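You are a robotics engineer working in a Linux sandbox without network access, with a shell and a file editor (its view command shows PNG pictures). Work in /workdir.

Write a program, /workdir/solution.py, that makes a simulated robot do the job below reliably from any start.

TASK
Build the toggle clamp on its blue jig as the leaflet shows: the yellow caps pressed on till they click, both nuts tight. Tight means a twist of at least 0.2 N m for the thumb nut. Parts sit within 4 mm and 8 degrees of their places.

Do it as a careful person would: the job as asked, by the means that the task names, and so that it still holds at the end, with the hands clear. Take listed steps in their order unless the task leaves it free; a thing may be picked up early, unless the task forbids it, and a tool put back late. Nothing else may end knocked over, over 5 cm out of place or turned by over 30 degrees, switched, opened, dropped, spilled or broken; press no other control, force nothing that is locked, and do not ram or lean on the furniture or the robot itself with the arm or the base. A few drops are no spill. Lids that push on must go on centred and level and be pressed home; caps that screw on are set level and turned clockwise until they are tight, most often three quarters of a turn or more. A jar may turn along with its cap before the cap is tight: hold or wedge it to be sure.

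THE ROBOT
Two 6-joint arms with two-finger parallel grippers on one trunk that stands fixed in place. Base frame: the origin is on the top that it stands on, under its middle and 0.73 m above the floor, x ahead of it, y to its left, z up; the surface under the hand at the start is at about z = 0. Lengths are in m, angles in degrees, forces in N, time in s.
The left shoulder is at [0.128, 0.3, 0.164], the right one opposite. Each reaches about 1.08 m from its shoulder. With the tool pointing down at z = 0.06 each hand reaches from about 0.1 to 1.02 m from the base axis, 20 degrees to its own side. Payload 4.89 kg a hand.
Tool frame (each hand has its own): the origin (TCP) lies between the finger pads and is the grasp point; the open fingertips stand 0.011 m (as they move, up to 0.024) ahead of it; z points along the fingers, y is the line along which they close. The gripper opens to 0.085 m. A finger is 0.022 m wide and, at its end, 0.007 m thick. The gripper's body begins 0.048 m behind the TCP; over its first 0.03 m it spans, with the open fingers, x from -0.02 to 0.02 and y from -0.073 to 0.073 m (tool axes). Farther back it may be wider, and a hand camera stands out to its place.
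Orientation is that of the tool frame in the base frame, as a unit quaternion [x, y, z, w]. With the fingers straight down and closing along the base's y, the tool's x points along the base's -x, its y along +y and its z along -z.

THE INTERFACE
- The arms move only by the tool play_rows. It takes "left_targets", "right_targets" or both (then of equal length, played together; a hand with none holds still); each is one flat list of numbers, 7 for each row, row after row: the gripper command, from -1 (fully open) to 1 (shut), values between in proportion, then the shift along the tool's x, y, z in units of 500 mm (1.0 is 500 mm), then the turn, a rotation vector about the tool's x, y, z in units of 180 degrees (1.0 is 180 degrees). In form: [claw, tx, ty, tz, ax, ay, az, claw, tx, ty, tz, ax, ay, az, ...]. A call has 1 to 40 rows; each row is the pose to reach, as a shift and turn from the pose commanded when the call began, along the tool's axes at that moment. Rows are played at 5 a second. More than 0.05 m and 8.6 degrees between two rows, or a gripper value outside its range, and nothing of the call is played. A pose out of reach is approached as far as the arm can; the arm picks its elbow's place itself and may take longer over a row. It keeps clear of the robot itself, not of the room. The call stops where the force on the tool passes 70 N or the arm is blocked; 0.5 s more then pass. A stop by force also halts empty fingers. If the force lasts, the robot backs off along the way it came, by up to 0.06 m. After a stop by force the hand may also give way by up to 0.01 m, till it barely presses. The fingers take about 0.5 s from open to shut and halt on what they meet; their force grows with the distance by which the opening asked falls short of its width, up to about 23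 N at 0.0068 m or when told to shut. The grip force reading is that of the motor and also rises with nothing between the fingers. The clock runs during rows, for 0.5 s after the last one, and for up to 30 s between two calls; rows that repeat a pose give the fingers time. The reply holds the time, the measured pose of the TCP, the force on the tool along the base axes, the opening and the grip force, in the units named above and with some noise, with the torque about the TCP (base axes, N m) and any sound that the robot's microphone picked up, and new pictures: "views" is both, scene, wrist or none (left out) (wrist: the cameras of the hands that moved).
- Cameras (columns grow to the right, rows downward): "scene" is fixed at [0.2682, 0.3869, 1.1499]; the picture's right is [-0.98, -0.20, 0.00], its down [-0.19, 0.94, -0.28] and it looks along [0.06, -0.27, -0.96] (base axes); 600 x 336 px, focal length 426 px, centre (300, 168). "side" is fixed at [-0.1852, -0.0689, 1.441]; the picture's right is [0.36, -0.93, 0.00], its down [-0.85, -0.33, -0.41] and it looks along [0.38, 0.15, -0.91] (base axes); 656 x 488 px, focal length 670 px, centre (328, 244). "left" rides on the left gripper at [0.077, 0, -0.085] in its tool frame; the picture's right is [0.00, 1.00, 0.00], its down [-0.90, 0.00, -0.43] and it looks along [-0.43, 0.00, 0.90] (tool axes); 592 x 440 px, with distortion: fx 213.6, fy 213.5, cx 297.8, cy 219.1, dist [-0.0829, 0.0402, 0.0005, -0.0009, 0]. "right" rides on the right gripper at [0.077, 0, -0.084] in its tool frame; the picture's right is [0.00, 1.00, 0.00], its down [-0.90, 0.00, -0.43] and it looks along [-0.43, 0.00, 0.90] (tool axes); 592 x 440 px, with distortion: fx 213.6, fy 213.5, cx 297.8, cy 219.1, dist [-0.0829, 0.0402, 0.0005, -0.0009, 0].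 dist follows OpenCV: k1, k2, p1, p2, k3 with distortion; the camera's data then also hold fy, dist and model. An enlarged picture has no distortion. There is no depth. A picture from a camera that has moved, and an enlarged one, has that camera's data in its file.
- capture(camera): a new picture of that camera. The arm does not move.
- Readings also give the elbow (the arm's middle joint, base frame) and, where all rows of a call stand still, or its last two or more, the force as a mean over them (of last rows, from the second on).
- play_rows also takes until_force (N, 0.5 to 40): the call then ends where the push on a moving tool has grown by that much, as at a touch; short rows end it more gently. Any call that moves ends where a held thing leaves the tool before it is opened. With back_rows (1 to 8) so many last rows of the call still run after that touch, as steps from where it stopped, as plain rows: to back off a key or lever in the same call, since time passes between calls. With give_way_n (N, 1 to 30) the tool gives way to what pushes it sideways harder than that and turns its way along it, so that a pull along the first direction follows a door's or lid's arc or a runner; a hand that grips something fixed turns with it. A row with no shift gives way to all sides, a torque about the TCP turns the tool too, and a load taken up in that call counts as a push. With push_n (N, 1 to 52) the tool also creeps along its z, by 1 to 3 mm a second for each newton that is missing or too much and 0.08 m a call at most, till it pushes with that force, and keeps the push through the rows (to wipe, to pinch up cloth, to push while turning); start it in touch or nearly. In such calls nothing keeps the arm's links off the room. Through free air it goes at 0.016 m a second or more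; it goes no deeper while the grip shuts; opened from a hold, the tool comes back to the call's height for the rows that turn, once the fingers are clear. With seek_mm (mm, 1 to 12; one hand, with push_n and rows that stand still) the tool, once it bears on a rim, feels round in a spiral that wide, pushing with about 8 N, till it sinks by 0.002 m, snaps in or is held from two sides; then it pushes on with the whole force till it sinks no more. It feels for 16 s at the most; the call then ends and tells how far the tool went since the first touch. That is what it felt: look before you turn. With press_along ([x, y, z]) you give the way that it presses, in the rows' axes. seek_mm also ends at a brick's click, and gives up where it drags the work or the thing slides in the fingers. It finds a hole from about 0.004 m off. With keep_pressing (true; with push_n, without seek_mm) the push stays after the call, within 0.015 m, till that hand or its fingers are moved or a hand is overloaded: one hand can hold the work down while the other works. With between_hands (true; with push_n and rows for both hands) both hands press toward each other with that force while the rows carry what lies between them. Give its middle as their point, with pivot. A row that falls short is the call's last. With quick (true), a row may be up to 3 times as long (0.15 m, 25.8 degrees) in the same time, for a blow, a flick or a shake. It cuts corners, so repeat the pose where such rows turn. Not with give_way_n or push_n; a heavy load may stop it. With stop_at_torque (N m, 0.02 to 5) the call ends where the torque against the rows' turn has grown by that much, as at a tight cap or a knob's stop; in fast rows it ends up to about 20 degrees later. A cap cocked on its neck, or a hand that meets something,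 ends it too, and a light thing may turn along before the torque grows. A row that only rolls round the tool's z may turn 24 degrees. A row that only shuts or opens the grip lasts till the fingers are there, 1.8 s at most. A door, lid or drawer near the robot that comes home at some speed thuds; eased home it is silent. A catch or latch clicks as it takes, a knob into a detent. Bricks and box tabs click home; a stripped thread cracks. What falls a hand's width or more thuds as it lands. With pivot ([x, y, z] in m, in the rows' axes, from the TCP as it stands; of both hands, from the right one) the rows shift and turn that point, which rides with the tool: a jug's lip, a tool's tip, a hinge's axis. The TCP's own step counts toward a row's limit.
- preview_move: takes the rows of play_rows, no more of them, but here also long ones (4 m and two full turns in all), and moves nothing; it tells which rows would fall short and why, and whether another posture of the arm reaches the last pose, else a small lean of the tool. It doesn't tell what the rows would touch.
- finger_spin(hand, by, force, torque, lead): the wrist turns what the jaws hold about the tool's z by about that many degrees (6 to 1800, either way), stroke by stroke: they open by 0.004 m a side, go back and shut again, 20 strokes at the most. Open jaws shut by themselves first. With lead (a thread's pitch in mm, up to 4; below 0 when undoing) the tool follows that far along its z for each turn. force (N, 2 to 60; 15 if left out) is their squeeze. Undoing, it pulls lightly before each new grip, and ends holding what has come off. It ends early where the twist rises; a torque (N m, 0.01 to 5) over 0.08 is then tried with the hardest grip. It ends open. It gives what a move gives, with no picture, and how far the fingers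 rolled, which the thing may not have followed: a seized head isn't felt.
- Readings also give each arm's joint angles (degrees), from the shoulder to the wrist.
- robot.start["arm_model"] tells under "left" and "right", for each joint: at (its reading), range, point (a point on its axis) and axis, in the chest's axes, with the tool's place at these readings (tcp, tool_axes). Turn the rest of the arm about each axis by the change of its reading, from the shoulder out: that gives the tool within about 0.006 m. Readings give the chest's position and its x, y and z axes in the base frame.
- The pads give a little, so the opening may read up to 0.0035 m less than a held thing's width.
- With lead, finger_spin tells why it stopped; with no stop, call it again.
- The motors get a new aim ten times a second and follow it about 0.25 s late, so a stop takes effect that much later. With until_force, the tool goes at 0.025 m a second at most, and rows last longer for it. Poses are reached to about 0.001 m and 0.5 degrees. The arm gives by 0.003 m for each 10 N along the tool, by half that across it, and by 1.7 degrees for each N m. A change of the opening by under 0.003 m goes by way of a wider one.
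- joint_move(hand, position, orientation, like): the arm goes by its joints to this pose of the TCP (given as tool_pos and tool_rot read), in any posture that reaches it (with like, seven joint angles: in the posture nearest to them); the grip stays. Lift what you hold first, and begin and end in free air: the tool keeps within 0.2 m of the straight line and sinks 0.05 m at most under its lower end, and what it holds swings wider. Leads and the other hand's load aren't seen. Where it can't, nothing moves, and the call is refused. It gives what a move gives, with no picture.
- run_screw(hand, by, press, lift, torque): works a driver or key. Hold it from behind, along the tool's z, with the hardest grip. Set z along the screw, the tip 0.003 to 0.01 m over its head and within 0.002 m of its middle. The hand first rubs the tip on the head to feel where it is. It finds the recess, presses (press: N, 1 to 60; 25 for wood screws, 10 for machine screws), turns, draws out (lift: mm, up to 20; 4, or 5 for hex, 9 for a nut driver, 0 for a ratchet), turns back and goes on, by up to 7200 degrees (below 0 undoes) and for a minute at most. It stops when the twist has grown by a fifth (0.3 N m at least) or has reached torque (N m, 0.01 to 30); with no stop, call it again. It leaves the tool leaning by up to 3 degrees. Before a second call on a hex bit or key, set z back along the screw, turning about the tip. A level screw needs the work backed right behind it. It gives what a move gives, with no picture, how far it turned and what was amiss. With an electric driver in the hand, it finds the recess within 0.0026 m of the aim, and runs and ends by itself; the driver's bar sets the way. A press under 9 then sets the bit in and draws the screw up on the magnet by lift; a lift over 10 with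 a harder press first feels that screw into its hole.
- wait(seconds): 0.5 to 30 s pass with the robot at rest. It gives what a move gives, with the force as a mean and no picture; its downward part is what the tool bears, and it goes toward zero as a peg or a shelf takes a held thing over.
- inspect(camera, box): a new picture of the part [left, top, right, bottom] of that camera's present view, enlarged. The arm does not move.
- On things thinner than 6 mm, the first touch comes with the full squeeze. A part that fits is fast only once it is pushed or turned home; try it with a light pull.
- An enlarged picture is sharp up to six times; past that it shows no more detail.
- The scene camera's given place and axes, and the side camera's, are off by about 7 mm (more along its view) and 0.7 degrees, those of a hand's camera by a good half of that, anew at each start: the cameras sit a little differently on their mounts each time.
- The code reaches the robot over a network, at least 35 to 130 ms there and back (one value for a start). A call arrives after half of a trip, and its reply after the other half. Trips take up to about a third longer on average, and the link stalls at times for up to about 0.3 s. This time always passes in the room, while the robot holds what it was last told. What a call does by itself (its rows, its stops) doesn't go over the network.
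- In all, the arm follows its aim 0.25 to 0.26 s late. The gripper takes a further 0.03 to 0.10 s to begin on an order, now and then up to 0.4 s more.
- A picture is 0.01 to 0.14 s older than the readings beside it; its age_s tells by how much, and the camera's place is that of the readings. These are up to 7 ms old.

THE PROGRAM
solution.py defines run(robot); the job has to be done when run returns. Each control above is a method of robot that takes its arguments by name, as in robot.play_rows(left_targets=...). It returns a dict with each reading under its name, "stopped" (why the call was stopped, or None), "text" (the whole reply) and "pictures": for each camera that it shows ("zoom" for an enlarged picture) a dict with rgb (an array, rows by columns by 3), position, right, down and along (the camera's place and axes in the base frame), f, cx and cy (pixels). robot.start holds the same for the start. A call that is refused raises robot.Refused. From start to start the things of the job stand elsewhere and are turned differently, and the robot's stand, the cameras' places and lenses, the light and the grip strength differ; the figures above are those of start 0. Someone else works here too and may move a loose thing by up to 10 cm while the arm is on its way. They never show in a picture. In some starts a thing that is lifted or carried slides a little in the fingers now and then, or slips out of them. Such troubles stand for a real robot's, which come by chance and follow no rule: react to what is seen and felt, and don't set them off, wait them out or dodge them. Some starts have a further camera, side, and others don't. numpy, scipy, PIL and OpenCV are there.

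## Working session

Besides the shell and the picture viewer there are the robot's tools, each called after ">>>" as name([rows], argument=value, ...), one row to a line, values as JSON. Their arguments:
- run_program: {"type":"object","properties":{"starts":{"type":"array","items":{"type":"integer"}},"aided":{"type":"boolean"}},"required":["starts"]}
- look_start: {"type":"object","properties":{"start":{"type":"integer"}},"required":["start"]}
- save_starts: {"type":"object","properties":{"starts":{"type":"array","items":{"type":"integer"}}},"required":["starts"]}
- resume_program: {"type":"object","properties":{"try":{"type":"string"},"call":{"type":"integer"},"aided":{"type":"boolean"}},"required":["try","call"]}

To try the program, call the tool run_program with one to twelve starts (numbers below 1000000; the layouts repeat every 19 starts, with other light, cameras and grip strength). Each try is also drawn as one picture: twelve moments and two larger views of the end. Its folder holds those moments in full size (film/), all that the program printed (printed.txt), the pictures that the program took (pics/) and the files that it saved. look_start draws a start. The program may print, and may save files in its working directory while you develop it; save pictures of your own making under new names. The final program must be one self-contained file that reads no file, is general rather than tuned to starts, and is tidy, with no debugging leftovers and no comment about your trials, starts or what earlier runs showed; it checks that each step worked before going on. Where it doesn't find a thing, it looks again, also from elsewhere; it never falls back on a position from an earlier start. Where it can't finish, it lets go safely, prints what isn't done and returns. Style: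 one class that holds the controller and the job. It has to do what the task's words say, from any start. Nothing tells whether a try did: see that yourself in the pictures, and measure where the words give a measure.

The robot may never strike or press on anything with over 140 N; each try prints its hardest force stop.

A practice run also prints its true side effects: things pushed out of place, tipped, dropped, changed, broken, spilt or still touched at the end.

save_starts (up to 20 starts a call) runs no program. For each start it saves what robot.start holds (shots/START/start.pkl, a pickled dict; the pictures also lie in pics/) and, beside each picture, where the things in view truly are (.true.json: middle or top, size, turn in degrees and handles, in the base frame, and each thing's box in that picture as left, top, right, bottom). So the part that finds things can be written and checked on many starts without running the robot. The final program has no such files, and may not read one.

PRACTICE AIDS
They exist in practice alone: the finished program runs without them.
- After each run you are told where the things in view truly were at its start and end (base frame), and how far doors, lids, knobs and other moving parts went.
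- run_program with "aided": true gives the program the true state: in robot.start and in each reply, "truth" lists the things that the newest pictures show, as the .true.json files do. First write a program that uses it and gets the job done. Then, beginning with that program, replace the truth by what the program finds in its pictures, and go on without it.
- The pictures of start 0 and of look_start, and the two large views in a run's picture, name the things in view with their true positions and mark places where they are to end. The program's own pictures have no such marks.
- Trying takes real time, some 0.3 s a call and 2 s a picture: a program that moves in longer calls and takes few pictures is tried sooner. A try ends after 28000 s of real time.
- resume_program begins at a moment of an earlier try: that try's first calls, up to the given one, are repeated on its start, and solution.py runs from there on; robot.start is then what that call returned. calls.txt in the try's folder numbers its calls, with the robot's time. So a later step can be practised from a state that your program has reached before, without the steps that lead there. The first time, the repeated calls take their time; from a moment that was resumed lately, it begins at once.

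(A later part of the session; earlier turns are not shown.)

```bash
cd /workdir; sed -n 1,360p dev/p5_job.py
```

```text
# ---------------------------------------------------------------- the job

SIDES = {"left": 1, "right": -1}
OTHER = {"left": "right", "right": "left"}
OPEN = 85
MARGIN, ROBOT_MARGIN = 6.0, 17.0
HOVER = 55
THREAD_PITCH, THREAD_LENGTH, NUT_TORQUE = 1.25, 7.5, 0.32
LENS = shift(77, 0, -85) @ turn(-25.5 * Y) @ turn(90 * Z)
POLE = spheres(((0, 0, 10), (0, 0, 50), 50, 2), ((-20, 0, 100), (48, 0, 100), 32, 3), ((-8, 0, 90), (-170, 0, 740), 28, 22),
               ((-130, -40, 850), (-130, 40, 850), 65, 2))

# The workplace in the jig's frame: raised flats as middle, half size and height, then the walls and the leaflet.
FLATS = [((30, 60.5), (380, 160), BOARD_TOP), ((30, 37.4), (134.4, 96.9), JIG_TOP)]
SIDE_WALL, BACK_WALL, LEAFLET_END, LEAFLET_FOOT = -595, 437, -40, 237

# The leaflet's steps: the part, its height over the jig, how far above that it first meets its pins, and what locates it.
STEPS = [("foot", foot_shape, 0, 9, [("jig", LEFT_STUD), ("jig", RIGHT_STUD)]),
         ("arm", arm_shape, 5, 40, [("foot", LEFT_STUD), ("jig", 0.8 * ARM_END)]),
         ("link", link_shape, 5, 40, [("foot", RIGHT_STUD), ("jig", LINK_PIN)]),
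         ("handle", handle_shape, 15, 19, [("arm", ARM_PIN), ("link", LINK_PIN)]),
         ("left cap", cap_shape, 27, 9, [("arm", ARM_PIN)]),
         ("right cap", cap_shape, 27, 9, [("link", LINK_PIN)]),
         ("strap", strap_shape, 17, 28, [("foot", LEFT_STUD), ("foot", RIGHT_STUD)]),
         ("left nut", nut_shape, 33.5, 11.5, [("foot", LEFT_STUD)]),
         ("right nut", nut_shape, 33.5, 11.5, [("foot", RIGHT_STUD)])]


class ClampBuilder:
    """Finds the kit with the hand cameras and puts the clamp together, part by part."""

    def __init__(self, robot):
        self.robot, self.reading = robot, robot.start
        chest = np.array(robot.start["chest position"])
        self.arm = {hand: arm_figures(robot.start["arm_model"][hand], chest) for hand in SIDES}
        self.aim = {hand: self.tool(hand) for hand in SIDES}
        self.jaws = dict.fromkeys(SIDES, OPEN)
        self.mount = dict.fromkeys(SIDES, np.eye(4))
        self.hand, self.load = "right", None
        self.jig = Record(name="jig", part=jig_shape(), pose=None, fitted=True)
        shapes = {make: make() for _, make, *_ in STEPS}
        self.things = [Record(name=name, part=shapes[make], level=level, rise=rise, anchors=anchors, pose=None, fitted=False)
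                       for name, make, level, rise, anchors in STEPS]
        self.named = {thing.name: thing for thing in [self.jig, *self.things]}
        self.parked = {hand: self.arm_at(hand, self.parking(hand)) for hand in SIDES}
        self.mirages, self.barred, self.snapped = [], [], False

    # ------------------------------------------------------------ moving

    def call(self, control, **arguments):
        reply = getattr(self.robot, control)(**arguments)
        if "left_tool_pos" in reply:
            self.reading = reply
        for sound in re.findall(r"snap|click|pop", str(reply.get("heard"))):
            self.snapped = sound != "pop"
        return reply

    def tool(self, hand=None):
        hand = hand or self.hand
        pose = shift(*1000 * np.array(self.reading[hand + "_tool_pos"]))
        pose[:3, :3] = Rotation.from_quat(self.reading[hand + "_tool_rot"]).as_matrix()
        return pose

    def width(self):
        return 1000 * self.reading[self.hand + "_gripper_width"]

    def rows(self, poses):
        """The poses as the working hand's rows."""
        rows, spin = [], np.zeros(3)
        for pose in poses:
            step = inverse(self.aim[self.hand]) @ pose
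            vector = rotation_vector(step)
            spin = min((vector, vector - 360 * unit(vector)), key=lambda other: length(other - spin))
            rows += [1 - 2 * self.jaws[self.hand] / OPEN, *step[:3, 3] / 500, *spin / 180]
        return {self.hand + "_targets": list(map(float, rows))}

    def reachable(self, poses):
        """Whether the robot itself finds that it can follow the poses."""
        return "short" not in self.call("preview_move", **self.rows(poses[::-1 - len(poses) // 40][::-1]))["text"]

    def play(self, poses, **options):
        """Plays the poses as rows. Returns why the arm stopped early, or None."""
        hand = self.hand
        for first in range(0, len(poses), 20):
            batch = poses[first:first + 20]
            reply = self.call("play_rows", **self.rows(batch), **options)
            stopped = reply["stopped"] or ("out of reach" if "short by" in reply["text"] else None)
            if "row's line" in str(stopped):
                line = [pose for a, b in zip([self.aim[hand], *batch], batch) for pose in [a, *straight(a, b, 0.1)]]
                self.aim[hand] = min(line, key=lambda pose: length((pose - self.tool())[:3, 3]))
            else:
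                self.aim[hand] = self.tool() if stopped else batch[-1]
            if self.load and ("left the tool" in str(stopped) or not self.holding(self.load.width)):
                self.lose_load()
                return "the hand is empty"
            if stopped:
                return stopped
        return None

    def set_jaws(self, opening):
        self.jaws[self.hand] = opening
        self.play([self.aim[self.hand]])

    def parking(self, hand):
        return hand_down(self.arm[hand].base + (320, -135 * SIDES[hand], 440))

    def arm_at(self, hand, tool):
        """An arm as spheres. Where its posture is unknown, its base stands for it."""
        joints = posture(self.arm[hand], tool)
        return np.c_[[self.arm[hand].base], [200]] if joints is None else np.vstack(arm_spheres(self.arm[hand], tool, joints))

    def clearance(self, hand, tool, other_arm):
        """The room that the arm has to spare from itself, the other arm and the furniture; below zero where it can't go."""
        joints = posture(self.arm[hand], tool)
        if joints is None or abs(joints.roll) > 168 or abs(joints.bearing) > 160:
            return -100.0
        inner, middle, outer = arm_spheres(self.arm[hand], tool, joints)
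        moving = np.vstack([inner[6:], middle, outer])
        gaps = [min(gap(outer, inner), gap(outer[7:], middle[:11]), gap(moving, other_arm)) - ROBOT_MARGIN,
                gap(moving, POLE), (moving[:-1, 2] - moving[:-1, 3]).min()]
        if self.load:
            carried = apply(tool @ self.load.held, self.load.thing.part.points[::60])
            gaps.append(gap(np.c_[carried, np.zeros(len(carried))], np.vstack([inner, other_arm, POLE])))
        if self.jig.pose is not None:
            (x, y, _), z, radius = apply(inverse(self.jig.pose), moving[:, :3]).T, moving[:, 2], moving[:, 3]
            leaflet = np.maximum.reduce([0.866 * (LEAFLET_FOOT - y) + 0.5 * z, x - LEAFLET_END, z - 270])
            gaps += [(np.minimum(x - SIDE_WALL, BACK_WALL - y) - radius).min() - 3, (leaflet - radius)[:-1].min()]
        return min(gaps)

    def safe_height(self, tool):
        """The height at which a hand turned like this, and what it holds, pass over everything on the bench."""
        lowest = (gripper_shape(round(self.width())).points @ tool[2, :3]).min()
        if self.load:
            lowest = min(lowest, (apply(self.load.held, self.load.thing.part.points) @ tool[2, :3]).min())
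        tops = [apply(pose, part.points)[:, 2].max() for part, pose in self.bodies()]
        return max([58.0, *tops]) + 12 - lowest

    def routes(self, goal):
        """Lists of poses that lead over the things on the bench to the goal with the arm clear."""
        hand, arm, start = self.hand, self.arm[self.hand], self.aim[self.hand]
        room = functools.partial(self.clearance, hand, other_arm=self.arm_at(OTHER[hand], self.aim[OTHER[hand]]))
        if room(goal) < MARGIN / 2:
            return
        height, least = max(self.safe_height(start), self.safe_height(goal)), min(MARGIN / 2, room(start)) - 2

        def way_out(pose):
            rise = max(0, height - pose[2, 3])
            up = max([shift(z=rise) @ pose, pose @ shift(z=rise / min(pose[2, 2], -0.5))], key=lambda up: min(room(up), 12))
            out = max([up] + [shift(*way) @ up for way in circle((0, 0), 70)[::5]], key=lambda out: min(room(out), 25))
            return [pose] + (straight(pose, up, 30) if rise else []) + (straight(up, out, 35) if out is not up else [])
        leaving, arriving = way_out(start), way_out(goal)[::-1]
        hubs = [hand_down(arm.base + (x, -y * SIDES[hand], z), yaw)
                for x, y, z in ((330, 230, 0), (380, 120, 160), (300, 380, 60)) for yaw in (0, 90, -90)]
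        for stops in [[]] + [[hub] for hub in hubs]:
            stops = [leaving[-1], *stops, arriving[0]]
            poses = leaving[1:] + [pose for a, b in zip(stops, stops[1:]) for pose in sweep(arm, a, b)] + arriving[1:]
            if all(room(pose) > least for pose in poses):
                yield poses

    def travel(self, goal, onward=()):
        """Moves through free air to the goal, if the onward poses are in reach from there. Returns whether it got there."""
        for _ in range(2):
            poses = next((poses for poses in itertools.islice(self.routes(goal), 3) if self.reachable([*poses, *onward])), None)
            if poses is None or self.play(poses + [goal]):
                return False
            error = inverse(goal) @ self.tool()
            if length(error[:3, 3]) < 2.5 and length(rotation_vector(error)) < 1:
                # The arm lands with some scatter, so one reading corrects the commanded pose only in part.
                self.aim[self.hand] = goal @ shift(*0.3 * error[:3, 3]) @ turn(0.3 * rotation_vector(error))
                return True
            self.aim[self.hand] = self.tool()
        return False

    def glide(self, goal, step=10.0, **options):
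        """A short straight move. Returns why the arm stopped early, or None."""
        return self.play(straight(self.aim[self.hand], goal, step), **options)

    def park(self):
        goal = self.parking(self.hand)
        return length((self.aim[self.hand] - goal)[:3, 3]) < 20 or self.travel(goal)

    def use(self, hand):
        """Makes this the working hand, with the other one parked."""
        self.hand = OTHER[hand]
        if not self.park():
            raise RuntimeError(f"the {self.hand} arm could not be parked")
        self.hand = hand

    # ------------------------------------------------------------ the bench

    def ground(self, points, grow=0.0):
        """The height of the table, the board or the jig under the points."""
        local = apply(inverse(self.jig.pose), points)[:, :2]
        return np.max([top * (np.abs(local - middle) < np.add(half, grow)).all(1) for middle, half, top in FLATS], axis=0)

    def bodies(self, but=None):
        """The shape and pose of each thing that is known to lie on the bench."""
        return [(thing.part, thing.pose) for thing in self.named.values() if thing.pose is not None and thing is not but]

    def surroundings(self, point, but):
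        """Points on the ground and on the other things round a point."""
        grid = np.vstack([np.mgrid[-40:41:2.5, -40:41:2.5].reshape(2, -1).T, np.mgrid[-150:151:9, -150:151:9].reshape(2, -1).T])
        grid = np.c_[grid + point[:2], np.zeros(len(grid))]
        grid[:, 2] = self.ground(grid, 2.5)
        things = np.vstack([apply(pose, part.points) for part, pose in self.bodies(but)])
        things = things[(things[:, 2] > self.ground(things) + 1) & (np.abs(things - point) < 150).all(1)]
        return Record(ground=grid, things=things)

    def overlaps(self, thing, pose):
        """Whether the part would take up the room of another one, whose pose is only roughly known while it is loose."""
        points, middle = apply(pose, thing.part.points[::1 + len(thing.part.points) // 200]), apply(pose, thing.part.centre)
        for other in self.things:
            if other is not thing and other.pose is not None \
                    and length(apply(other.pose, other.part.centre) - middle) < other.part.radius + thing.part.radius:
                gaps = cdist(points, apply(other.pose, other.part.points)).min(1)
                if (gaps < 2.5).mean() > 0.5 or not other.fitted and (gaps < 5).mean() > 0.35:
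                    return True
        return False

    def seat(self, thing):
        """Where the part belongs, by the parts that locate it."""
        found = np.array([apply(self.named[host].pose, flat(point)) for host, point in thing.anchors])
        drawn = np.array([flat(point) for _, point in thing.anchors]) * (len(found) > 1)
        yaw = heading(found[-1] - found[0]) - heading(drawn[-1] - drawn[0])
        return shift(*found.mean(0)[:2], JIG_TOP + thing.level) @ turn(yaw * Z) @ shift(*-drawn.mean(0))

    # ------------------------------------------------------------ looking

    def look(self, point, radius):
        """An enlarged picture of the room round a point."""
        lens, tool = self.robot.start["pictures"][self.hand], self.tool()
        local, size = apply(inverse(tool @ LENS), point), np.array(lens["rgb"].shape[1::-1])
        half = size / size[1] * np.clip(lens["f"] * radius / local[2], size[1] / 12, size[1] / 2)
        middle = np.clip(local[:2] / local[2] * lens["f"] + (lens["cx"], lens["cy"]), half, size - half)
        box = np.r_[middle - half, middle + half].round().tolist()
        picture = self.call("inspect", camera=self.hand, box=box)["pictures"]["zoom"]
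        axes = Rotation.from_matrix(np.c_[picture["right"], picture["down"], picture["along"]])
        tool[:3, :3] = axes.as_matrix() @ LENS[:3, :3].T
        return Record(rgb=picture["rgb"], f=picture["f"], centre=np.array([picture["cx"], picture["cy"]]) - 0.5, cache={},
                      nominal=tool @ LENS, camera=tool @ LENS @ self.mount[self.hand], tool=tool,
                      gripper=gripper_shape(round(self.width())))

    def look_from(self, point, radius, distance, yaw, pitch=0):
        """Looks at a point from this side, or from the nearest that the hand can take. Returns the view, or None."""
        back = shift(0.18 * distance - LENS[0, 3], 0, -distance - LENS[2, 3])
        for aside, lean in itertools.product((0, 30, -30, 180, 60, -60, 90, -90, 135, -135), (0, -15, 15)):
            if self.travel(hand_down(point, yaw + aside, pitch + lean) @ back):
                return self.look(point, radius)
        return None

    def find_jig(self):
        jig = self.jig.part
        for hand, point in (("right", (330, 0, 0)), ("left", (330, 200, 0)), ("right", (330, -250, 0)), ("right", (450, 0, 0))):
            self.use(hand)
            view = self.look_from(point, 400, 420, 0)
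            poses = [refine(jig, pose, [view], (8, 6, 4, 3, 2, 2), (20, 20, 3, 0.5, 0.5, 10))
                     for pose in itertools.islice(match_outline(view, jig, 0 * Z, BOARD_TOP, 4) if view else [], 4)]
            for pose in sorted(poses, key=lambda pose: -likeness(jig, pose, view))[:1]:
                if likeness(jig, pose, view) > 0.4:
                    return shift(*pose[:2, 3], JIG_TOP) @ turn(heading(pose[:3, 0]) * Z)
        raise RuntimeError("the jig was not found")

    def survey(self, nudge=(0, 0)):
        """Views of the working hand's side of the bench."""
        side, ahead = SIDES[self.hand], heading(self.jig.pose[:3, 1])
        points = [apply(self.jig.pose, (30 - side * out + nudge[0], 35 + nudge[1], -20)) for out in (30, 190, 350)]
        views = [self.look_from(point, 215, 370, ahead + 90 * side) for point in points]
        return [view for view in views if view]

    def calibrate(self, far_views):
        """Learns how the working hand's camera sits on its mount, from views of the jig."""
        jig, ahead = self.jig, heading(self.jig.pose[:3, 1])
        views = [self.look_from(apply(jig.pose, (x, y, 0)), 90, 195, ahead + yaw * SIDES[self.hand], pitch)
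                 for x, y, yaw, pitch in ((30, 50, 140, -10), (-10, 30, 60, 12), (30, 20, 0, -25), (70, 50, -70, 12))]
        views = [view for view in views if view]
        if len(views) >= 3:
            jig.pose, self.mount[self.hand] = calibrate_camera(jig.part, jig.pose, views + far_views)
        if len(views) < 3 or min(edge_support(jig.part, jig.pose, view) for view in views) < 0.4:
            raise RuntimeError(f"the {self.hand} camera's views of the jig don't agree")

    def sightings(self, part, view, tilts, cell):
        """Rough poses at which the view seems to show the part, each set on the ground. The leaflet's pictures don't count."""
        def possible(pose):
            points = apply(pose, part.points[::1 + len(part.points) // 60])
            x, y, _ = apply(inverse(self.jig.pose), points).T
            return (((x < LEAFLET_END - 30) & (y > LEAFLET_FOOT)).mean() < 0.15 and in_sight(view, points, ()).mean() > 0.6
                    and colour_support(part, pose, view) > 0.4)
        poses = [pose for tilt in tilts for pose in itertools.islice(
            filter(possible, match_outline(view, part, tilt, BOARD_TOP / 2, cell)), 2 if any(tilt) else 4)]
        clouds = [apply(pose, part.points) for pose in poses]
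        return [toward_camera(view, part, pose, np.median(self.ground(points)) - points[:, 2].min())
                for pose, points in zip(poses, clouds)]

    def misfit(self, part, pose):
        """How far a part would have to rise (or sink, below zero) to lie on the ground. On the jig it may lie higher."""
        points = apply(pose, part.points)
        sunk, afloat = (self.ground(points, -3) - points[:, 2]).max(), (points[:, 2] - self.ground(points, 3)).min()
        return max(0.0, sunk) - max(0.0, afloat) * (self.ground(points).max() < JIG_TOP)

    def credit(self, thing, pose, views):
        """How well the views bear out this pose of a loose part, and whether the part could lie like that."""
        part, others = thing.part, [(other.part, other.pose) for other in self.things if other.fitted]
        if self.overlaps(thing, pose):
            return 0.0
        doubt = 1 + (self.misfit(part, pose) / (12 if len(views) == 1 else 5)) ** 2
        return np.mean([likeness(part, pose, view, others) for view in views]) / doubt

    def candidates(self, part, view, views, fallen):
        """Poses of a part, upright or fallen over, that a view suggests, each with its likeness in all views that show it."""
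        def fitted(pose, view):
            return refine(part, pose, [view], (5, 4, 3, 2, 1.5, 1), (10, 10, 3, 10, 10, 10))
        if (part.name, fallen) not in view.cache:
            view.cache[part.name, fallen] = found = []
            for pose in self.sightings(part, view, part.falls if fallen else part.leans, 2.5):
                pose = fitted(pose, view)
                if likeness(part, pose, view) > 0.25:
                    pose = fitted(toward_camera(view, part, pose, self.misfit(part, pose)), view)
                    scores = [likeness(part, pose, view)]
                    scores += [likeness(part, fitted(pose, other), other) for other in views
                               if other is not view and visible_edges(other, part, pose)[1] > 0.8] or [0.7 * scores[0]]
                    found.append((pose, np.mean(scores) / (1 + (self.misfit(part, pose) / 12) ** 2)))
        return view.cache[part.name, fallen]

    def search(self, thing, views):
        """The likeliest pose of a loose part in wide views, or None."""
        part, best, best_score = thing.part, None, 0.25
        for fallen, view in itertools.product((False, True), views):
            if best_score > (0.5 if fallen else 0.65):
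                break
            for pose, score in self.candidates(part, view, views, fallen):
                refuted = sum(seen is part and length(apply(pose, part.centre) - at) < 25 for seen, at in self.mirages)
                score *= 0.85 ** fallen * 0.6 ** refuted
                if score > best_score and not self.overlaps(thing, pose):
                    best, best_score = pose, score
        return best

    def take_stock(self, views):
        """Finds all loose parts anew, the large ones first."""
        loose = [thing for thing in self.things if not thing.fitted]
        for thing in loose:
            thing.pose = None
        for thing in sorted(loose, key=lambda thing: ("handle", "foot", "arm", "link", "nut", "cap", "strap").index(thing.part.name)):
            thing.pose = self.search(thing, views)

    def best_fit(self, thing, poses, views):
        """Fits a loose part from each of the poses and from their look-alikes. Returns the best pose and its credit."""
        part, others = thing.part, [(other.part, other.pose) for other in self.things if other.fitted]

        def best_of(starts):
            fits = [refine(part, pose, views, (5, 4, 3, 2, 1.5, 1, 0.7, 0.5), (10, 10, 5, 15, 15, 15), others) for pose in starts]
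            return max(((pose, self.credit(thing, pose, views)) for pose in fits), key=lambda fit: fit[1])
        pose, score = best_of(poses)
        middle = apply(pose, part.centre)
        turns = [0 * Z, 180 * Z, 180 * pose[:3, 0], 12 * X, -12 * X, 12 * Y, -12 * Y]
        starts = [turn(vector, middle) @ pose for vector in turns]
        if part.period == 0 and score < 0.72:
            starts += [shift(*middle) @ turn(yaw * Z) @ turn(tilt) @ shift(*-part.centre)
                       for tilt in part.leans + part.falls for yaw in range(0, 360, 30 if length(tilt) % 180 else 360)]
```

```bash
cd /workdir; sed -n 360,700p dev/p5_job.py
```

```text
                       for tilt in part.leans + part.falls for yaw in range(0, 360, 30 if length(tilt) % 180 else 360)]
        return best_of(starts)

    def examine(self, thing):
        """Looks closely at where a loose part was last seen. Returns the view if the part is there."""
        part, middle = thing.part, apply(thing.pose, thing.part.centre)
        plan = self.plan(thing)
        nearest = min(SIDES, key=lambda hand: abs(length((middle - self.arm[hand].base)[:2]) - 450) - 150 * (hand == self.hand))
        self.use(plan.hand if plan else nearest)
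        yaw = heading(-plan.pick[:3, 0]) if plan else 0
        now = heading(-self.aim[self.hand][:3, 0])
        view = self.look_from(middle, part.radius + 35, 170 + part.radius, yaw + np.copysign(100, wrap(now - yaw)), -12)
        if view is None:
            return None
        pose, score = self.best_fit(thing, [thing.pose], [view])
        if score < 0.7:
            pose, score = self.best_fit(thing, [pose, *self.sightings(part, view, part.leans + part.falls, 1.5)], [view])
        if score < 0.42:
            self.mirages.append((part, middle))
            return None
        thing.pose = toward_camera(view, part, pose, self.misfit(part, pose))
        return view

    def locate(self, thing):
        """Finds a loose part: where it was, then round there, then all over the bench. Returns a close view of it."""
        for attempt in range(5):
            if attempt == 1 and thing.pose is not None:
                view = self.look_from(apply(thing.pose, thing.part.centre), 190, 330, heading(-self.aim[self.hand][:3, 0]))
                thing.pose = self.search(thing, [view] if view else [])
            elif attempt:
                views = []
                for hand in (self.hand, OTHER[self.hand]):
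                    self.use(hand)
                    views += self.survey([(0, 0), (0, 0), (70, -70), (-70, 50)][attempt - 1])
                self.take_stock(views)
            view = self.examine(thing) if thing.pose is not None else None
            if view:
                return view
        raise RuntimeError(f"the {thing.name} was not found")

    # ------------------------------------------------------------ planning

    def hand_cost(self, hand, tool, width, around):
        """How awkward it is to have the hand there with its jaws round this width; infinite where it can't be."""
        lean = np.degrees(np.arccos(min(1.0, -tool[2, 2])))
        if lean > MOST_LEAN or any(by == hand and length((pose - tool)[:3, 3]) < 12
                                   and length(rotation_vector(inverse(pose) @ tool)) < 20 for by, pose in self.barred):
            return np.inf
        floor, things = (hand_gap(apply(inverse(tool), points), width, width + 7) for points in (around.ground, around.things))
        if min(floor, things) < 0.8:
            return np.inf
        room = np.inf
        for back in (0, HOVER, 90):
            room = min(room, self.clearance(hand, tool @ shift(z=-back), self.parked[OTHER[hand]]))
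            if room < MARGIN:
                return np.inf
        return lean / 10 + max(0, 30 - room) ** 2 / 50 + max(0, 5 - things)

    def handiest(self, hand, part, pose, way, around):
        """The best tool pose for holding a part at this pose in this way, and its cost."""
        tools = [variant @ inverse(way.held) for variant in alike(part, pose)]
        costs = [self.hand_cost(hand, tool, way.width, around) + abs(wrap(heading(-tool[:3, 0]) - heading(-self.aim[hand][:3, 0]))) / 200
                 for tool in tools]
        return tools[np.argmin(costs)], min(costs)

    def plan(self, thing):
        """The best way to pick a part up: so that the same hand can fit it, else so that it can be laid down better."""
        part, seat = thing.part, self.seat(thing)
        here, there = (self.surroundings(apply(pose, part.centre), thing) for pose in (thing.pose, seat))
        best, least = None, np.inf
        for way in holds(part):
            if way.cost >= least or part.period and (thing.pose[2, :3] @ way.held[2, :3]) > 0:
                continue
            for hand in SIDES:
                pick, cost = self.handiest(hand, part, thing.pose, way, here)
                cost += way.cost + 2 * (hand != self.hand)
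                if cost < least:
                    cost += self.handiest(hand, part, seat, way, there)[1] if way.fits else set_upright(part, way)[1]
                if cost < least and hand_gap(apply(way.held, part.points), way.width + 2, way.width + 7) > 0:
                    best, least = Record(hand=hand, pick=pick, width=way.width, fits=way.fits, cost=cost), cost
        return best

    def free_spots(self, part):
        """Points on the board, the roomiest and nearest first."""
        spots = apply(self.jig.pose, [(30 + side * out, y, BOARD_TOP - JIG_TOP)
                                      for side in (1, -1) for out in range(190, 320, 30) for y in range(-30, 160, 30)])
        taken = np.vstack([apply(pose, body.points[::10]) for body, pose in self.bodies()])
        room = cdist(spots[:, :2], taken[:, :2]).min(1) - part.radius
        way = np.linalg.norm((spots - self.aim[self.hand][:3, 3])[:, :2], axis=1)
        return spots[np.argsort(way / 25 - np.minimum(room, 45))][:20]

    # ------------------------------------------------------------ handling

    def holding(self, width):
        return abs(self.width() - width + 1) < 4

    def lose_load(self):
        """Notes that the part has left the fingers, and where to look for it first."""
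        load, self.load, self.jaws[self.hand] = self.load, None, OPEN
        part, pose = load.thing.part, self.tool() @ load.held
        for place in (load.origin, self.seat(load.thing)):
            if length((apply(pose, part.centre) - apply(place, part.centre))[:2]) < 40:
                load.thing.pose = place
                return
        points = apply(pose, part.points)
        load.thing.pose = shift(z=(self.ground(points) - points[:, 2]).max()) @ pose

    def pick(self, thing):
        """Finds a loose part and grips it. Returns whether it is in the hand and can be fitted as it is held."""
        part, views, steady = thing.part, [self.locate(thing)], False
        for _ in range(12):
            plan = self.plan(thing)
            if plan is None:
                break
            self.use(plan.hand)
            above = plan.pick @ shift(z=-HOVER)
            step = inverse(self.aim[self.hand]) @ above
            if steady and length(step[:3, 3]) < 15 and length(rotation_vector(step)) < 20 and self.reachable([above, plan.pick]):
                return self.grasp(thing, plan) and plan.fits
            if not self.travel(above, [plan.pick]):
                self.barred.append((plan.hand, plan.pick))
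                continue
            views = [*views[-2:], self.look(apply(thing.pose, part.centre), part.radius + 12)]
            pose, score = self.best_fit(thing, [thing.pose], views)
            if min(score, self.credit(thing, pose, views[-1:])) < 0.38:
                break
            thing.pose, steady = pose, True
        return False

    def grasp(self, thing, plan):
        above, near = plan.pick @ shift(z=-HOVER), plan.pick @ shift(z=-18)
        around = self.surroundings(plan.pick[:3, 3], thing)
        points = apply(inverse(plan.pick), np.vstack([around.ground, around.things]))
        spare = next((spare for spare in (18, 14, 10) if hand_gap(points, plan.width, plan.width + spare) > 0.8), 7)
        self.jaws[self.hand] = min(OPEN, plan.width + spare)
        self.glide(above)
        self.play(straight(above, near, 10) + straight(near, plan.pick, 2), until_force=4)
        if length((self.aim[self.hand] - plan.pick)[:3, 3]) < 2.5:
            self.set_jaws(0)
            if self.holding(plan.width):
                held = inverse(self.tool()) @ thing.pose
                held[1, 3] = (inverse(plan.pick) @ thing.pose)[1, 3]
                self.load, thing.pose = Record(thing=thing, width=plan.width, held=held, origin=thing.pose), None
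                return True
        self.release(plan.width + spare)
        return False

    def release(self, opening):
        """Opens the jaws a little and draws the hand away."""
        self.load = None
        self.set_jaws(min(OPEN, opening))
        self.glide(shift(z=45) @ self.aim[self.hand])
        self.jaws[self.hand] = OPEN
        self.glide(shift(z=15) @ self.aim[self.hand])

    def put_down(self):
        """Lays the held part on a free spot of the board, as upright as the hold allows."""
        load, thing = self.load, self.load.thing
        self.travel(placed_at(self.aim[self.hand], (*self.aim[self.hand][:2, 3], self.safe_height(self.aim[self.hand]))))
        if self.load:
            self.check_load()
        lying = set_upright(thing.part, load)[0]
        for spot in self.free_spots(thing.part):
            around, now = self.surroundings(spot, thing), heading(-self.aim[self.hand][:3, 0])
            tools = [shift(*spot) @ turn(yaw * Z) @ lying @ inverse(load.held) for yaw in range(0, 360, 30)]
            costs = [self.hand_cost(self.hand, tool, load.width, around) + abs(wrap(heading(-tool[:3, 0]) - now)) / 200
                     for tool in tools]
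            tool = tools[np.argmin(costs)]
            if self.load and np.isfinite(min(costs)) and self.travel(shift(z=20) @ tool):
                self.glide(tool, 1.5, until_force=3)
                thing.pose = shift(*spot) @ turn(heading((tool @ load.held)[:3, 0]) * Z) @ shift(*-thing.part.centre * (1, 1, 0))
                self.release(load.width + 12)
            if self.load is None:
                return
        raise RuntimeError(f"there is no place to put the {thing.name} down")

    def check_load(self):
        """Measures how the part lies in the hand. Returns whether it was seen there."""
        load, part, others = self.load, self.load.thing.part, self.bodies()
        view = self.look(apply(self.tool() @ load.held, part.centre), part.radius + 8)

        def fitted(slip):
            pose = view.tool @ slip @ load.held
            for reaches in ((3, 2, 1.5), (1, 0.7, 0.5)):
                pose = refine(part, pose, [view], reaches, (1, 1, 1, 2, 2, 2), others)
            return pose, likeness(part, pose, view, others)
        pose, score = fitted(np.eye(4))
        if score < 0.6:
            slips = [shift(x, 0, z) @ turn(pitch * Y, (0, 0, 18))
                     for x, z, pitch in itertools.product((0, -5, 5), (0, 5), (0, -10, 10, -22, 22))]
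            slid, slid_score = max(map(fitted, slips), key=lambda fit: fit[1])
            if slid_score > score + 0.08:
                pose, score = slid, slid_score
        if score > 0.3:
            load.held = inverse(view.tool) @ pose
        return score > 0.3

    # ------------------------------------------------------------ fitting

    def fit(self, thing):
        """Carries the held part to its seat and makes it fast there. Returns whether that was done."""
        part, seat, load = thing.part, self.seat(thing), self.load
        around, up = self.surroundings(apply(seat, part.centre), thing), shift(z=thing.rise + 7)
        for _ in range(2):
            goal, cost = self.handiest(self.hand, part, seat, load, around)
            if not (np.isfinite(cost) and self.travel(up @ goal) and self.check_load()):
                return False
            goal = min((variant @ inverse(load.held) for variant in alike(part, seat)),
                       key=lambda tool: length(rotation_vector(inverse(goal) @ tool)))
            if not self.fits_as_held(goal, around) or self.glide(up @ goal):
                return False
            self.snapped = False
            if self.insert(thing, goal) and (part.name != "cap" or self.press_home()):
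                return self.screw_on(thing) if part.name == "nut" else self.let_go(thing)
            if not self.load or self.glide(shift(z=(up @ goal - self.aim[self.hand])[2, 3]) @ self.aim[self.hand], 5):
                return False
        return False

    def fits_as_held(self, goal, around):
        """Whether the hand has room at the goal, however the part has shifted in it. A nut must lie on the tool's axis."""
        load = self.load
        if load.thing.part.name == "nut" and (length(apply(load.held, load.thing.part.centre)[:2]) > 1.6
                                              or angle_between(load.held[:3, 2], -Z) > 5):
            return False
        return (angle_between(goal[:3, 2], -Z) < 45
                and hand_gap(apply(inverse(goal), np.vstack([around.ground, around.things])), load.width, load.width + 4) > -1)

    def insert(self, thing, goal):
        """Lowers the held part over its pins, feeling for them if it meets a rim. Returns whether it got all the way."""
        allowed = {"nut": THREAD_LENGTH + 1, "cap": 3.5}.get(thing.part.name, 1.8)
        heights = np.r_[np.arange(thing.rise + 3, thing.rise - 6, -1), np.arange(thing.rise - 6, 3, -2.5), np.arange(3, -2.1, -1)]
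        for feeling in (False, True):
            if feeling:
                self.play([self.aim[self.hand]] * 3, push_n=10, seek_mm=3, press_along=(-self.aim[self.hand][2, :3]).tolist())
                self.aim[self.hand] = self.tool()
                goal = placed_at(goal, (*self.tool()[:2, 3], goal[2, 3]))
            below = heights[heights < self.aim[self.hand][2, 3] - goal[2, 3]]
            if self.load:
                self.play([shift(z=z) @ goal for z in np.unique(below)[::-1]], until_force=8)
            if not self.load or self.tool()[2, 3] - goal[2, 3] < allowed:
                break
        return bool(self.load) and self.tool()[2, 3] - goal[2, 3] < allowed

    def press_home(self):
        """Presses the held cap down, a little harder each time, till it clicks."""
        for force in (12, 16, 21):
            if self.load and not self.snapped:
                self.glide(shift(z=-2 - force / 2.5) @ self.aim[self.hand], 0.7, until_force=force)
        return self.snapped

    def spin(self, degrees):
        """Turns the nut between the fingers, clockwise from above. Returns whether the twist rose to the full torque."""
        reply = self.call("finger_spin", hand=self.hand, by=degrees, lead=np.copysign(THREAD_PITCH, degrees), torque=NUT_TORQUE)
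        self.aim[self.hand], self.jaws[self.hand] = self.tool(), self.width()
        return "torque asked for" in str(reply["stopped"])

    def screw_on(self, thing):
        """Runs the nut down its stud till it is tight on the strap. A nut that won't go down is taken off again."""
        part, seat, load, height = thing.part, self.seat(thing), self.load, THREAD_LENGTH
        self.load = None
        for degrees in (360, 900, 900, 900, 900, 900):
            tight = self.spin(degrees)
            expected = max(0, height - THREAD_PITCH * self.reading["fingers rolled"] / 360)
            view = self.look(apply(seat, part.centre), 30)
            fits = [refine(part, shift(z=z) @ seat, [view], (2, 1.5, 1, 0.7, 0.5), (0.4, 0.4, 5, 0.5, 0.5, 1))
                    for z in (expected, (expected + height) / 2, height)]
            thing.pose = max(fits, key=lambda pose: likeness(part, pose, view))
            height = thing.pose[2, 3] - seat[2, 3]
            if likeness(part, thing.pose, view) < 0.4 or height > expected + 3 or tight:
                break
            grip = (*thing.pose[:2, 3], thing.pose[2, 3] + 6.5 + tip_reach(load.width))
            self.glide(hand_down(grip, heading(-self.aim[self.hand][:3, 0])))
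        if not (tight and height < 2):
            for _ in range(4):
                self.spin(-900)
                if self.holding(load.width):
                    break
            else:
                raise RuntimeError(f"the {thing.name} could be neither tightened nor taken off")
            self.load, self.jaws[self.hand], thing.pose = load, 0, None
            return False
        self.release(load.width + 10)
        thing.fitted = True
        return True

    def let_go(self, thing):
        """Leaves the part in its seat. Returns whether it is seen to sit there, at once or from another side."""
        part, seat = thing.part, self.seat(thing)
        self.release(self.width() + 8)
        middle, others = apply(seat, part.centre), self.bodies(thing)
        views = [self.look(middle, part.radius + 8)]
        for aside in (90, -180, None):
            thing.pose = refine(part, seat, views, (3, 2, 1.5, 1, 0.7, 0.5), (3, 3, 3, 3, 3, 3), others)
            seated = length(apply(thing.pose, part.centre) - middle) < 2.5 and apart(part, thing.pose, seat) < 2.5 + part.radius / 30
            if seated and np.mean([likeness(part, thing.pose, view, others) for view in views]) > 0.4:
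                thing.pose = refine(part, seat, views, (1.5, 1, 0.7, 0.5), (1, 1, 0.01, 0.01, 0.01, 1), others)
                thing.fitted = True
                break
            if aside:
                view = self.look_from(middle, part.radius + 15, 150 + part.radius, heading(-self.aim[self.hand][:3, 0]) + aside, -12)
                views += [view] if view else []
        return thing.fitted

    # ------------------------------------------------------------ the whole job

    def prepare(self):
        self.jig.pose, views = self.find_jig(), []
        for hand in (self.hand, OTHER[self.hand]):
            self.use(hand)
            far_views = self.survey()
            self.calibrate(far_views)
            views += far_views
        self.take_stock(views)

    def build(self, thing):
        for _ in range(8):
            if self.pick(thing) and self.fit(thing):
                return
            if self.load:
                self.put_down()
        raise RuntimeError(f"the {thing.name} could not be fitted")

    def clear_hands(self):
        if self.load:
            self.put_down()
        self.use(OTHER[self.hand])

    def run(self):
        try:
            self.prepare()
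            for thing in self.things:
                self.build(thing)
        except (RuntimeError, self.robot.Refused) as trouble:
            print(f"Stopped: {trouble}.")
        try:
            self.clear_hands()
        except (RuntimeError, self.robot.Refused) as trouble:
            print(f"The hands are not clear: {trouble}.")
        missing = [thing.name for thing in self.things if not thing.fitted]
        print("Not done: " + ", ".join(missing) + "." if missing else "The clamp is built: both caps clicked, both nuts are tight.")
```

```bash
cd /workdir/dev; cat t_dev.py t_full.py build.sh lg ed.py; cat off.py; cat v.py; cat mkstate.py; cat o_refit.py; cat o_bench.py
```

```text
import pickle, time, builtins, os
np.set_printoptions(suppress=True, precision=2, linewidth=200)
_log = open('log.txt', 'w')
def print(*a):
    builtins.print(*a, file=_log, flush=True)
def pstr(part, pose):
    return 'None' if pose is None else f"{apply(pose, part.centre).round(1)} y{heading(pose[:3, 0]):.1f} t{angle_between(pose[:3, 2], Z):.1f}"
class Dev(ClampBuilder):
    def __init__(self, robot):
        super().__init__(robot); self.log = []; self.n = 0; self.states = {}
    def look(self, point, radius):
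        import sys
        v = super().look(point, radius); v.opening = round(self.width()); v.hand = self.hand
        f = sys._getframe(1); f = f.f_back if f.f_code.co_name == 'look_from' else f
        v.tag = f.f_code.co_name; v.call = self.n; v.index = len(self.log); v.fits = []
        v.state = {t.name: t.pose for t in self.named.values()}; v.held = self.load and (self.load.thing.name, self.load.held)
        for old in self.log[-40:-12]: old.cache.clear()
        self.log.append(v); return v
    def call(self, control, **k):
        r = super().call(control, **k); self.n += 1; m = re.search(r'\(row.*?degrees', r.get('text', '')); self.why = control[:4] + (m[0] if m else '')
        if m and control == 'play_rows': print(f'   [{self.n}] SHORT', m[0])
        if 'seek_mm' in k: print(f'   [{self.n}] SEEK', r['text'][-300:].split('head pan')[-1].replace('\n', ' | '))
        if r.get('stopped') and "row's line" not in r['stopped'] and 'torque asked' not in r['stopped']: print(f'   [{self.n}] STOP', control, r['stopped'][:110])
        for line in r.get('text', '').split('\n'):
            if 'sound' in line or 'heard' in line: print(f'   [{self.n}] SOUND', line)
        return r
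    def travel(self, goal, onward=()):
        n = self.n; had = self.load; ok = super().travel(goal, onward)
        if not ok and self.n > n and self.load is had: print(f'   [{self.n}] travel failed', self.hand, goal[:3, 3], round(heading(-goal[:3, 0])), self.tool()[:3, 3], self.why)
        return ok
    def best_fit(self, thing, poses, views):
        p, s = super().best_fit(thing, poses, views); views[-1].fits.append((thing.name, p))
        print(f'   [{self.n}] fit v{views[-1].index} {views[-1].tag}', thing.name, len(poses), pstr(thing.part, p), f'{s:.2f}', np.array([likeness(thing.part, p, v) for v in views]))
        return p, s
    def take_stock(self, views):
        super().take_stock(views)
        print('stock', '; '.join(f'{t.name} {pstr(t.part, t.pose)}' for t in self.things if not t.fitted))
    def grasp(self, thing, plan):
        ok = super().grasp(thing, plan)
        print(f'   [{self.n}] grasp', thing.name, self.hand, f'fits {plan.fits} cost {plan.cost:.1f} yaw {heading(-plan.pick[:3, 0]):.0f} lean {angle_between(plan.pick[:3, 2], -Z):.0f} w {self.width():.1f}', ok)
        return ok
    def check_load(self):
        h = self.load.held; ok = super().check_load(); v = self.log[-1]; part = self.load.thing.part
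        v.fits.append((self.load.thing.name, v.tool @ self.load.held))
        print(f'   [{self.n}] load v{v.index}', ok, f'{likeness(part, v.tool @ self.load.held, v, self.bodies()):.2f}', apply(self.load.held, part.centre) - apply(h, part.centre), rotation_vector(self.load.held @ inverse(h)), f'w {self.width():.1f}')
        return ok
    def let_go(self, thing):
        seat = self.seat(thing); n = len(self.log); ok = super().let_go(thing); part = thing.part
        p = refine(part, seat, self.log[n:], (3, 2, 1.5, 1, 0.7, 0.5), (3, 3, 3, 3, 3, 3), self.bodies(thing))
        for v in self.log[n:]: v.fits.append((thing.name, p))
        print(f'   [{self.n}] verified v{n}+{len(self.log) - n - 1}', thing.name, ok, f'apart {apart(part, p, seat):.1f}', np.array([likeness(part, p, v, self.bodies(thing)) for v in self.log[n:]]), (thing.pose - seat)[:3, 3]); return ok
    def insert(self, thing, goal):
        n = self.n; ok = super().insert(thing, goal)
        print(f'   [{self.n}] insert', thing.name, ok, 'calls', self.n - n, (self.tool() - goal)[:3, 3], self.reading[self.hand + '_contact_force']); return ok
    def spin(self, degrees):
        ok = super().spin(degrees)
        print(f'   [{self.n}] spin', degrees, ok, self.reading.get('fingers rolled'), self.tool()[:3, 3], f'w {self.width():.1f}'); return ok
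    def screw_on(self, thing):
        seat = self.seat(thing); ok = super().screw_on(thing)
        print(f'   [{self.n}] screwed', thing.name, ok, thing.pose is not None and (thing.pose - seat)[:3, 3]); return ok
    def lose_load(self):
        t = self.load.thing; super().lose_load(); print(f'   [{self.n}] LOST', t.name, self.tool()[:3, 3], pstr(t.part, t.pose))
    def put_down(self):
        t = self.load.thing; super().put_down(); print(f'   [{self.n}] PUT DOWN', t.name, pstr(t.part, t.pose))
    def fits_as_held(self, goal, around):
        ok = super().fits_as_held(goal, around)
        if not ok: print('   NOT AS HELD', apply(self.load.held, self.load.thing.part.centre), angle_between(goal[:3, 2], -Z))
        return ok
    def plan(self, thing):
        p = super().plan(thing)
        if p is None: print('   NO PLAN', thing.name, pstr(thing.part, thing.pose))
        return p
    def snapshot(self):
        self.states[self.n] = dict(aim=dict(self.aim), jaws=dict(self.jaws), mount=dict(self.mount), hand=self.hand, things={t.name: (t.pose, t.fitted) for t in self.named.values()})
    def restore(self, st):
        self.aim, self.jaws, self.mount, self.hand = st['aim'], st['jaws'], st['mount'], st['hand']
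        for n, (p, f) in st['things'].items(): self.named[n].pose, self.named[n].fitted = p, f
    def build(self, thing):
        self.snapshot(); print(f'[{self.n}] t={self.reading["clock"]} real={time.time() - T0:.0f} == {thing.name}'); super().build(thing)
    def dump(self):
        keys = 'f centre nominal camera tool opening hand tag call index fits state held'.split()
        pickle.dump(dict(views=[dict(rgb=cv2.imencode('.png', v.rgb)[1], **{k: getattr(v, k) for k in keys}) for v in self.log], jig=self.jig.pose, states=self.states,
            start={'arm_model': self.robot.start['arm_model'], 'chest position': self.robot.start['chest position'], 'pictures': {h: {k: self.robot.start['pictures'][h][k] for k in ('f', 'cx', 'cy')} for h in SIDES}}), open('views.pkl', 'wb'))
T0 = time.time()
def run(robot):
    b = Dev(robot)
    try: b.run()
    except Exception:
        import traceback; print(traceback.format_exc()); raise
    finally: b.snapshot(); print('end', b.n, b.reading['clock'], round(time.time() - T0), 'cpu', round(time.process_time())); b.dump()
#!/bin/sh
cd /workdir
cat dev/p1_geom.py dev/p2_parts.py dev/p3_vision.py dev/p4_reach.py dev/p5_job.py > dev/lib.py
cat dev/lib.py "$@" > solution.py
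python3 -c "import ast;ast.parse(open('/workdir/solution.py').read())"
#!/bin/sh
# lg RUN start tail
grep -v "fit v\|^stock" /workdir/runs/$1_start$2/log.txt | tail -n ${3:-12} | cut -c1-${4:-210}
def sub(path, old, new):
    path='/workdir/dev/'+path
    s=open(path).read(); assert s.count(old)==1,(path,old[:60],s.count(old)); open(path,'w').write(s.replace(old,new))
def between(path, start, end, new):
    path='/workdir/dev/'+path
    s=open(path).read(); a=s.index(start); b=s.index(end,a+1) if end else len(s); open(path,'w').write(s[:a]+new+s[b:])
import sys; sys.path.insert(0,'/workdir/dev')
from lib import *
import pickle, glob, json, time
np.set_printoptions(suppress=True,precision=2,linewidth=220)
def load(path):
    d=pickle.load(open(path,'rb')); vs=[]
    for v in d['views']:
        v=dict(v); v['rgb']=cv2.imdecode(v['rgb'],1); vs.append(Record(cache={},gripper=gripper_shape(v['opening']),**v))
    d['views']=vs; return d
def draw(view,items=(),k=2,others=()):
    im=cv2.resize(view.rgb,None,fx=k,fy=k,interpolation=cv2.INTER_CUBIC)
    cols=[(255,0,255),(0,255,0),(0,255,255),(255,128,0),(255,0,0)]
    for i,(part,pose) in enumerate(items):
        e=visible_edges(view,part,pose,others)[0]
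        if len(e)==0: continue
        for p in project(view,apply(pose,e[:,:3]))[0]:
            q=(p+0.5)*k-0.5
            cv2.circle(im,(int(round(q[0]*16)),int(round(q[1]*16))),12,cols[i%5],-1,cv2.LINE_AA,4)
    return im
def sheet(ims,out,ncols,w=None):
    h=max(i.shape[0] for i in ims); ww=max(i.shape[1] for i in ims)
    ims=[np.pad(i,((0,h-i.shape[0]),(0,ww-i.shape[1]),(0,0))) for i in ims]
    while len(ims)%ncols: ims.append(np.zeros_like(ims[0]))
    m=np.vstack([np.hstack(ims[i:i+ncols]) for i in range(0,len(ims),ncols)])
    if w: m=cv2.resize(m,None,fx=w/m.shape[1],fy=w/m.shape[1],interpolation=cv2.INTER_AREA)
    cv2.imwrite(out,m[...,::-1])
def truth(s):
    seen={}
    for f in glob.glob(f'/workdir/shots/{s%19}/pics/*.true.json'):
        for t in json.load(open(f))['things']: seen[(t['name'],tuple(t['centre']))]=t
    return [(n.split()[-1],1000*np.array(c),t['yaw'],t['tilt']) for (n,c),t in seen.items()]
PARTS={p.name:p for p in (foot_shape(),arm_shape(),link_shape(),handle_shape(),strap_shape(),cap_shape(),nut_shape())}
# usage: v.py run idx,idx,... [ncols] [overlay 0/1]
from off import *
d=load(f'/workdir/runs/{sys.argv[1]}/views.pkl'); idx=[int(i) for i in sys.argv[2].split(',')]
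nc=int(sys.argv[3]) if len(sys.argv)>3 else 3; ov=int(sys.argv[4]) if len(sys.argv)>4 else 1
ims=[]
for i in idx:
    v=d['views'][i]; im=draw(v,[(PARTS[n.split()[-1]],p) for n,p in v.fits[-1:] if p is not None and ov],k=1)
    cv2.putText(im,f'{i} {v.tag}',(5,18),0,0.6,(255,0,0),2); ims.append(im)
sheet(ims,'/workdir/tmp/v.png',nc,w=min(1500,592*nc))
import sys,pickle,base64,numpy as np
d=pickle.load(open(f'/workdir/runs/{sys.argv[1]}/views.pkl','rb'))
print(sorted(d['states']),file=sys.stderr)
n=int(sys.argv[2]); s=int(sys.argv[1].split('start')[1].split('_')[0])
st=d.get('start')
if st is None:
    st=pickle.load(open(f'/workdir/shots/{s}/start.pkl','rb'))
    st={'arm_model':st['arm_model'],'chest position':st['chest position'],'pictures':{h:{k:st['pictures'][h][k] for k in ('f','cx','cy')} for h in ('left','right')}}
open('/workdir/dev/t_state.py','w').write(f"""import base64
STATE, START = pickle.loads(base64.b64decode({base64.b64encode(pickle.dumps((d['states'][n],st)))!r}))
def resumed(robot):
    class Wrap:
        def __getattr__(self, k): return getattr(robot, k)
    w = Wrap(); w.start = dict(robot.wait(seconds=0.5)); w.start.update(START)
    for p in w.start['pictures'].values(): p['rgb'] = np.zeros((440, 592, 3), np.uint8)
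    b = Dev(w); b.restore(STATE); b.n = {n} + 1
    return b
""")
# o_refit.py RUN name idx,idx : what examine would fit in these views
from off import *
run,name=sys.argv[1:3]; d=load(f'../runs/{run}/views.pkl'); s=int(run.split('start')[1].split('_')[0])%19
b=ClampBuilder(Record(start=pickle.load(open(f'../shots/{s}/start.pkl','rb')))); b.jig.pose=d['jig']; t=b.named[name]; part=t.part; ims=[]
for i in map(int,sys.argv[3].split(',')):
    v=d['views'][i]; t0=time.time(); sg=b.sightings(part,v,part.leans+part.falls,1.5); t1=time.time()
    p,k=b.best_fit(t,sg,[v]) if sg else (np.eye(4),0)
    print(i,len(sg),[round(angle_between(q[:3,2],Z)) for q in sg],apply(p,part.centre),f'tilt {angle_between(p[:3,2],Z):.0f} axis {heading(p[:3,2]):.0f} k {k:.2f} edge {edge_support(part,p,v):.2f} col {colour_support(part,p,v):.2f} misfit {b.misfit(part,p):.1f}',f'{t1-t0:.1f}+{time.time()-t1:.1f}s')
    c=project(v,apply(p,part.centre))[0].astype(int).clip(0,(591,439)); im=np.pad(draw(v,[(part,p)],k=1),((150,150),(150,150),(0,0))); ims.append(im[c[1]:c[1]+300,c[0]:c[0]+300].copy())
sheet(ims,'../tmp/a.png',5)
from off import *
import resource, multiprocessing as mp
cv2.setNumThreads(1)
def one(s):
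    d=load(f'../tmp/survey{s}.pkl' if isinstance(s,int) else f'../runs/{s}/views.pkl'); n=s if isinstance(s,int) else int(s.split('start')[1])
    b=ClampBuilder(Record(start=pickle.load(open(f'../shots/{n%19}/start.pkl','rb')))); b.jig.pose=d['jig']
    views=[v for v in d['views'] if v.tag=='survey'][:6]; d=None
    t0=time.time(); b.take_stock(views); out=f'{s}: {time.time()-t0:.0f}s {resource.getrusage(0).ru_maxrss//1000}MB'; T=truth(n); sc=[]
    for t in b.things:
        if t.pose is None: out+=f' [{t.name} MISSING]'; continue
        c=apply(t.pose,t.part.centre); tr=min((x for x in T if x[0]==t.part.name),key=lambda x:length(x[1]-c))
        e=length(tr[1]-c); dy=abs((heading(t.pose[:3,0])-tr[2]+t.part.period/2)%t.part.period-t.part.period/2) if t.part.period else 0; tl=angle_between(t.pose[:3,2],Z)
        C=[c for v in views for f in (0,1) for c in v.cache.get((t.part.name,f),[])]; k=max(c[1] for c in C if c[0] is t.pose); sc.append(k)
        F=[c[1] for c in C if min(length(x[1]-apply(c[0],t.part.centre)) for x in T if x[0] in PARTS)>40]
        if F and max(F)>k-0.15: out+=f' ({t.name} {k:.2f} false {max(F):.2f})'
        if e>6 or (dy>8 and tr[3]<45) or abs(tl-tr[3])>10: out+=f' [{t.name} e{e:.0f} yaw{dy:.0f} tilt{tl:.0f}/{tr[3]} k{k:.2f}'+(f' at {c.round()}]' if e>30 else ']')
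    pickle.dump(({t.name:t.pose for t in b.things},b.jig.pose),open(f'../tmp/stock{s}.pkl','wb'))
    return out+f' min {min(sc):.2f}'
if __name__=='__main__':
    L=[int(a) if a.isdigit() else a for a in sys.argv[1:]] or list(range(19))
    with mp.Pool(2,maxtasksperchild=1) as p:
        for o in p.imap(one,L): print(o,flush=True)
```

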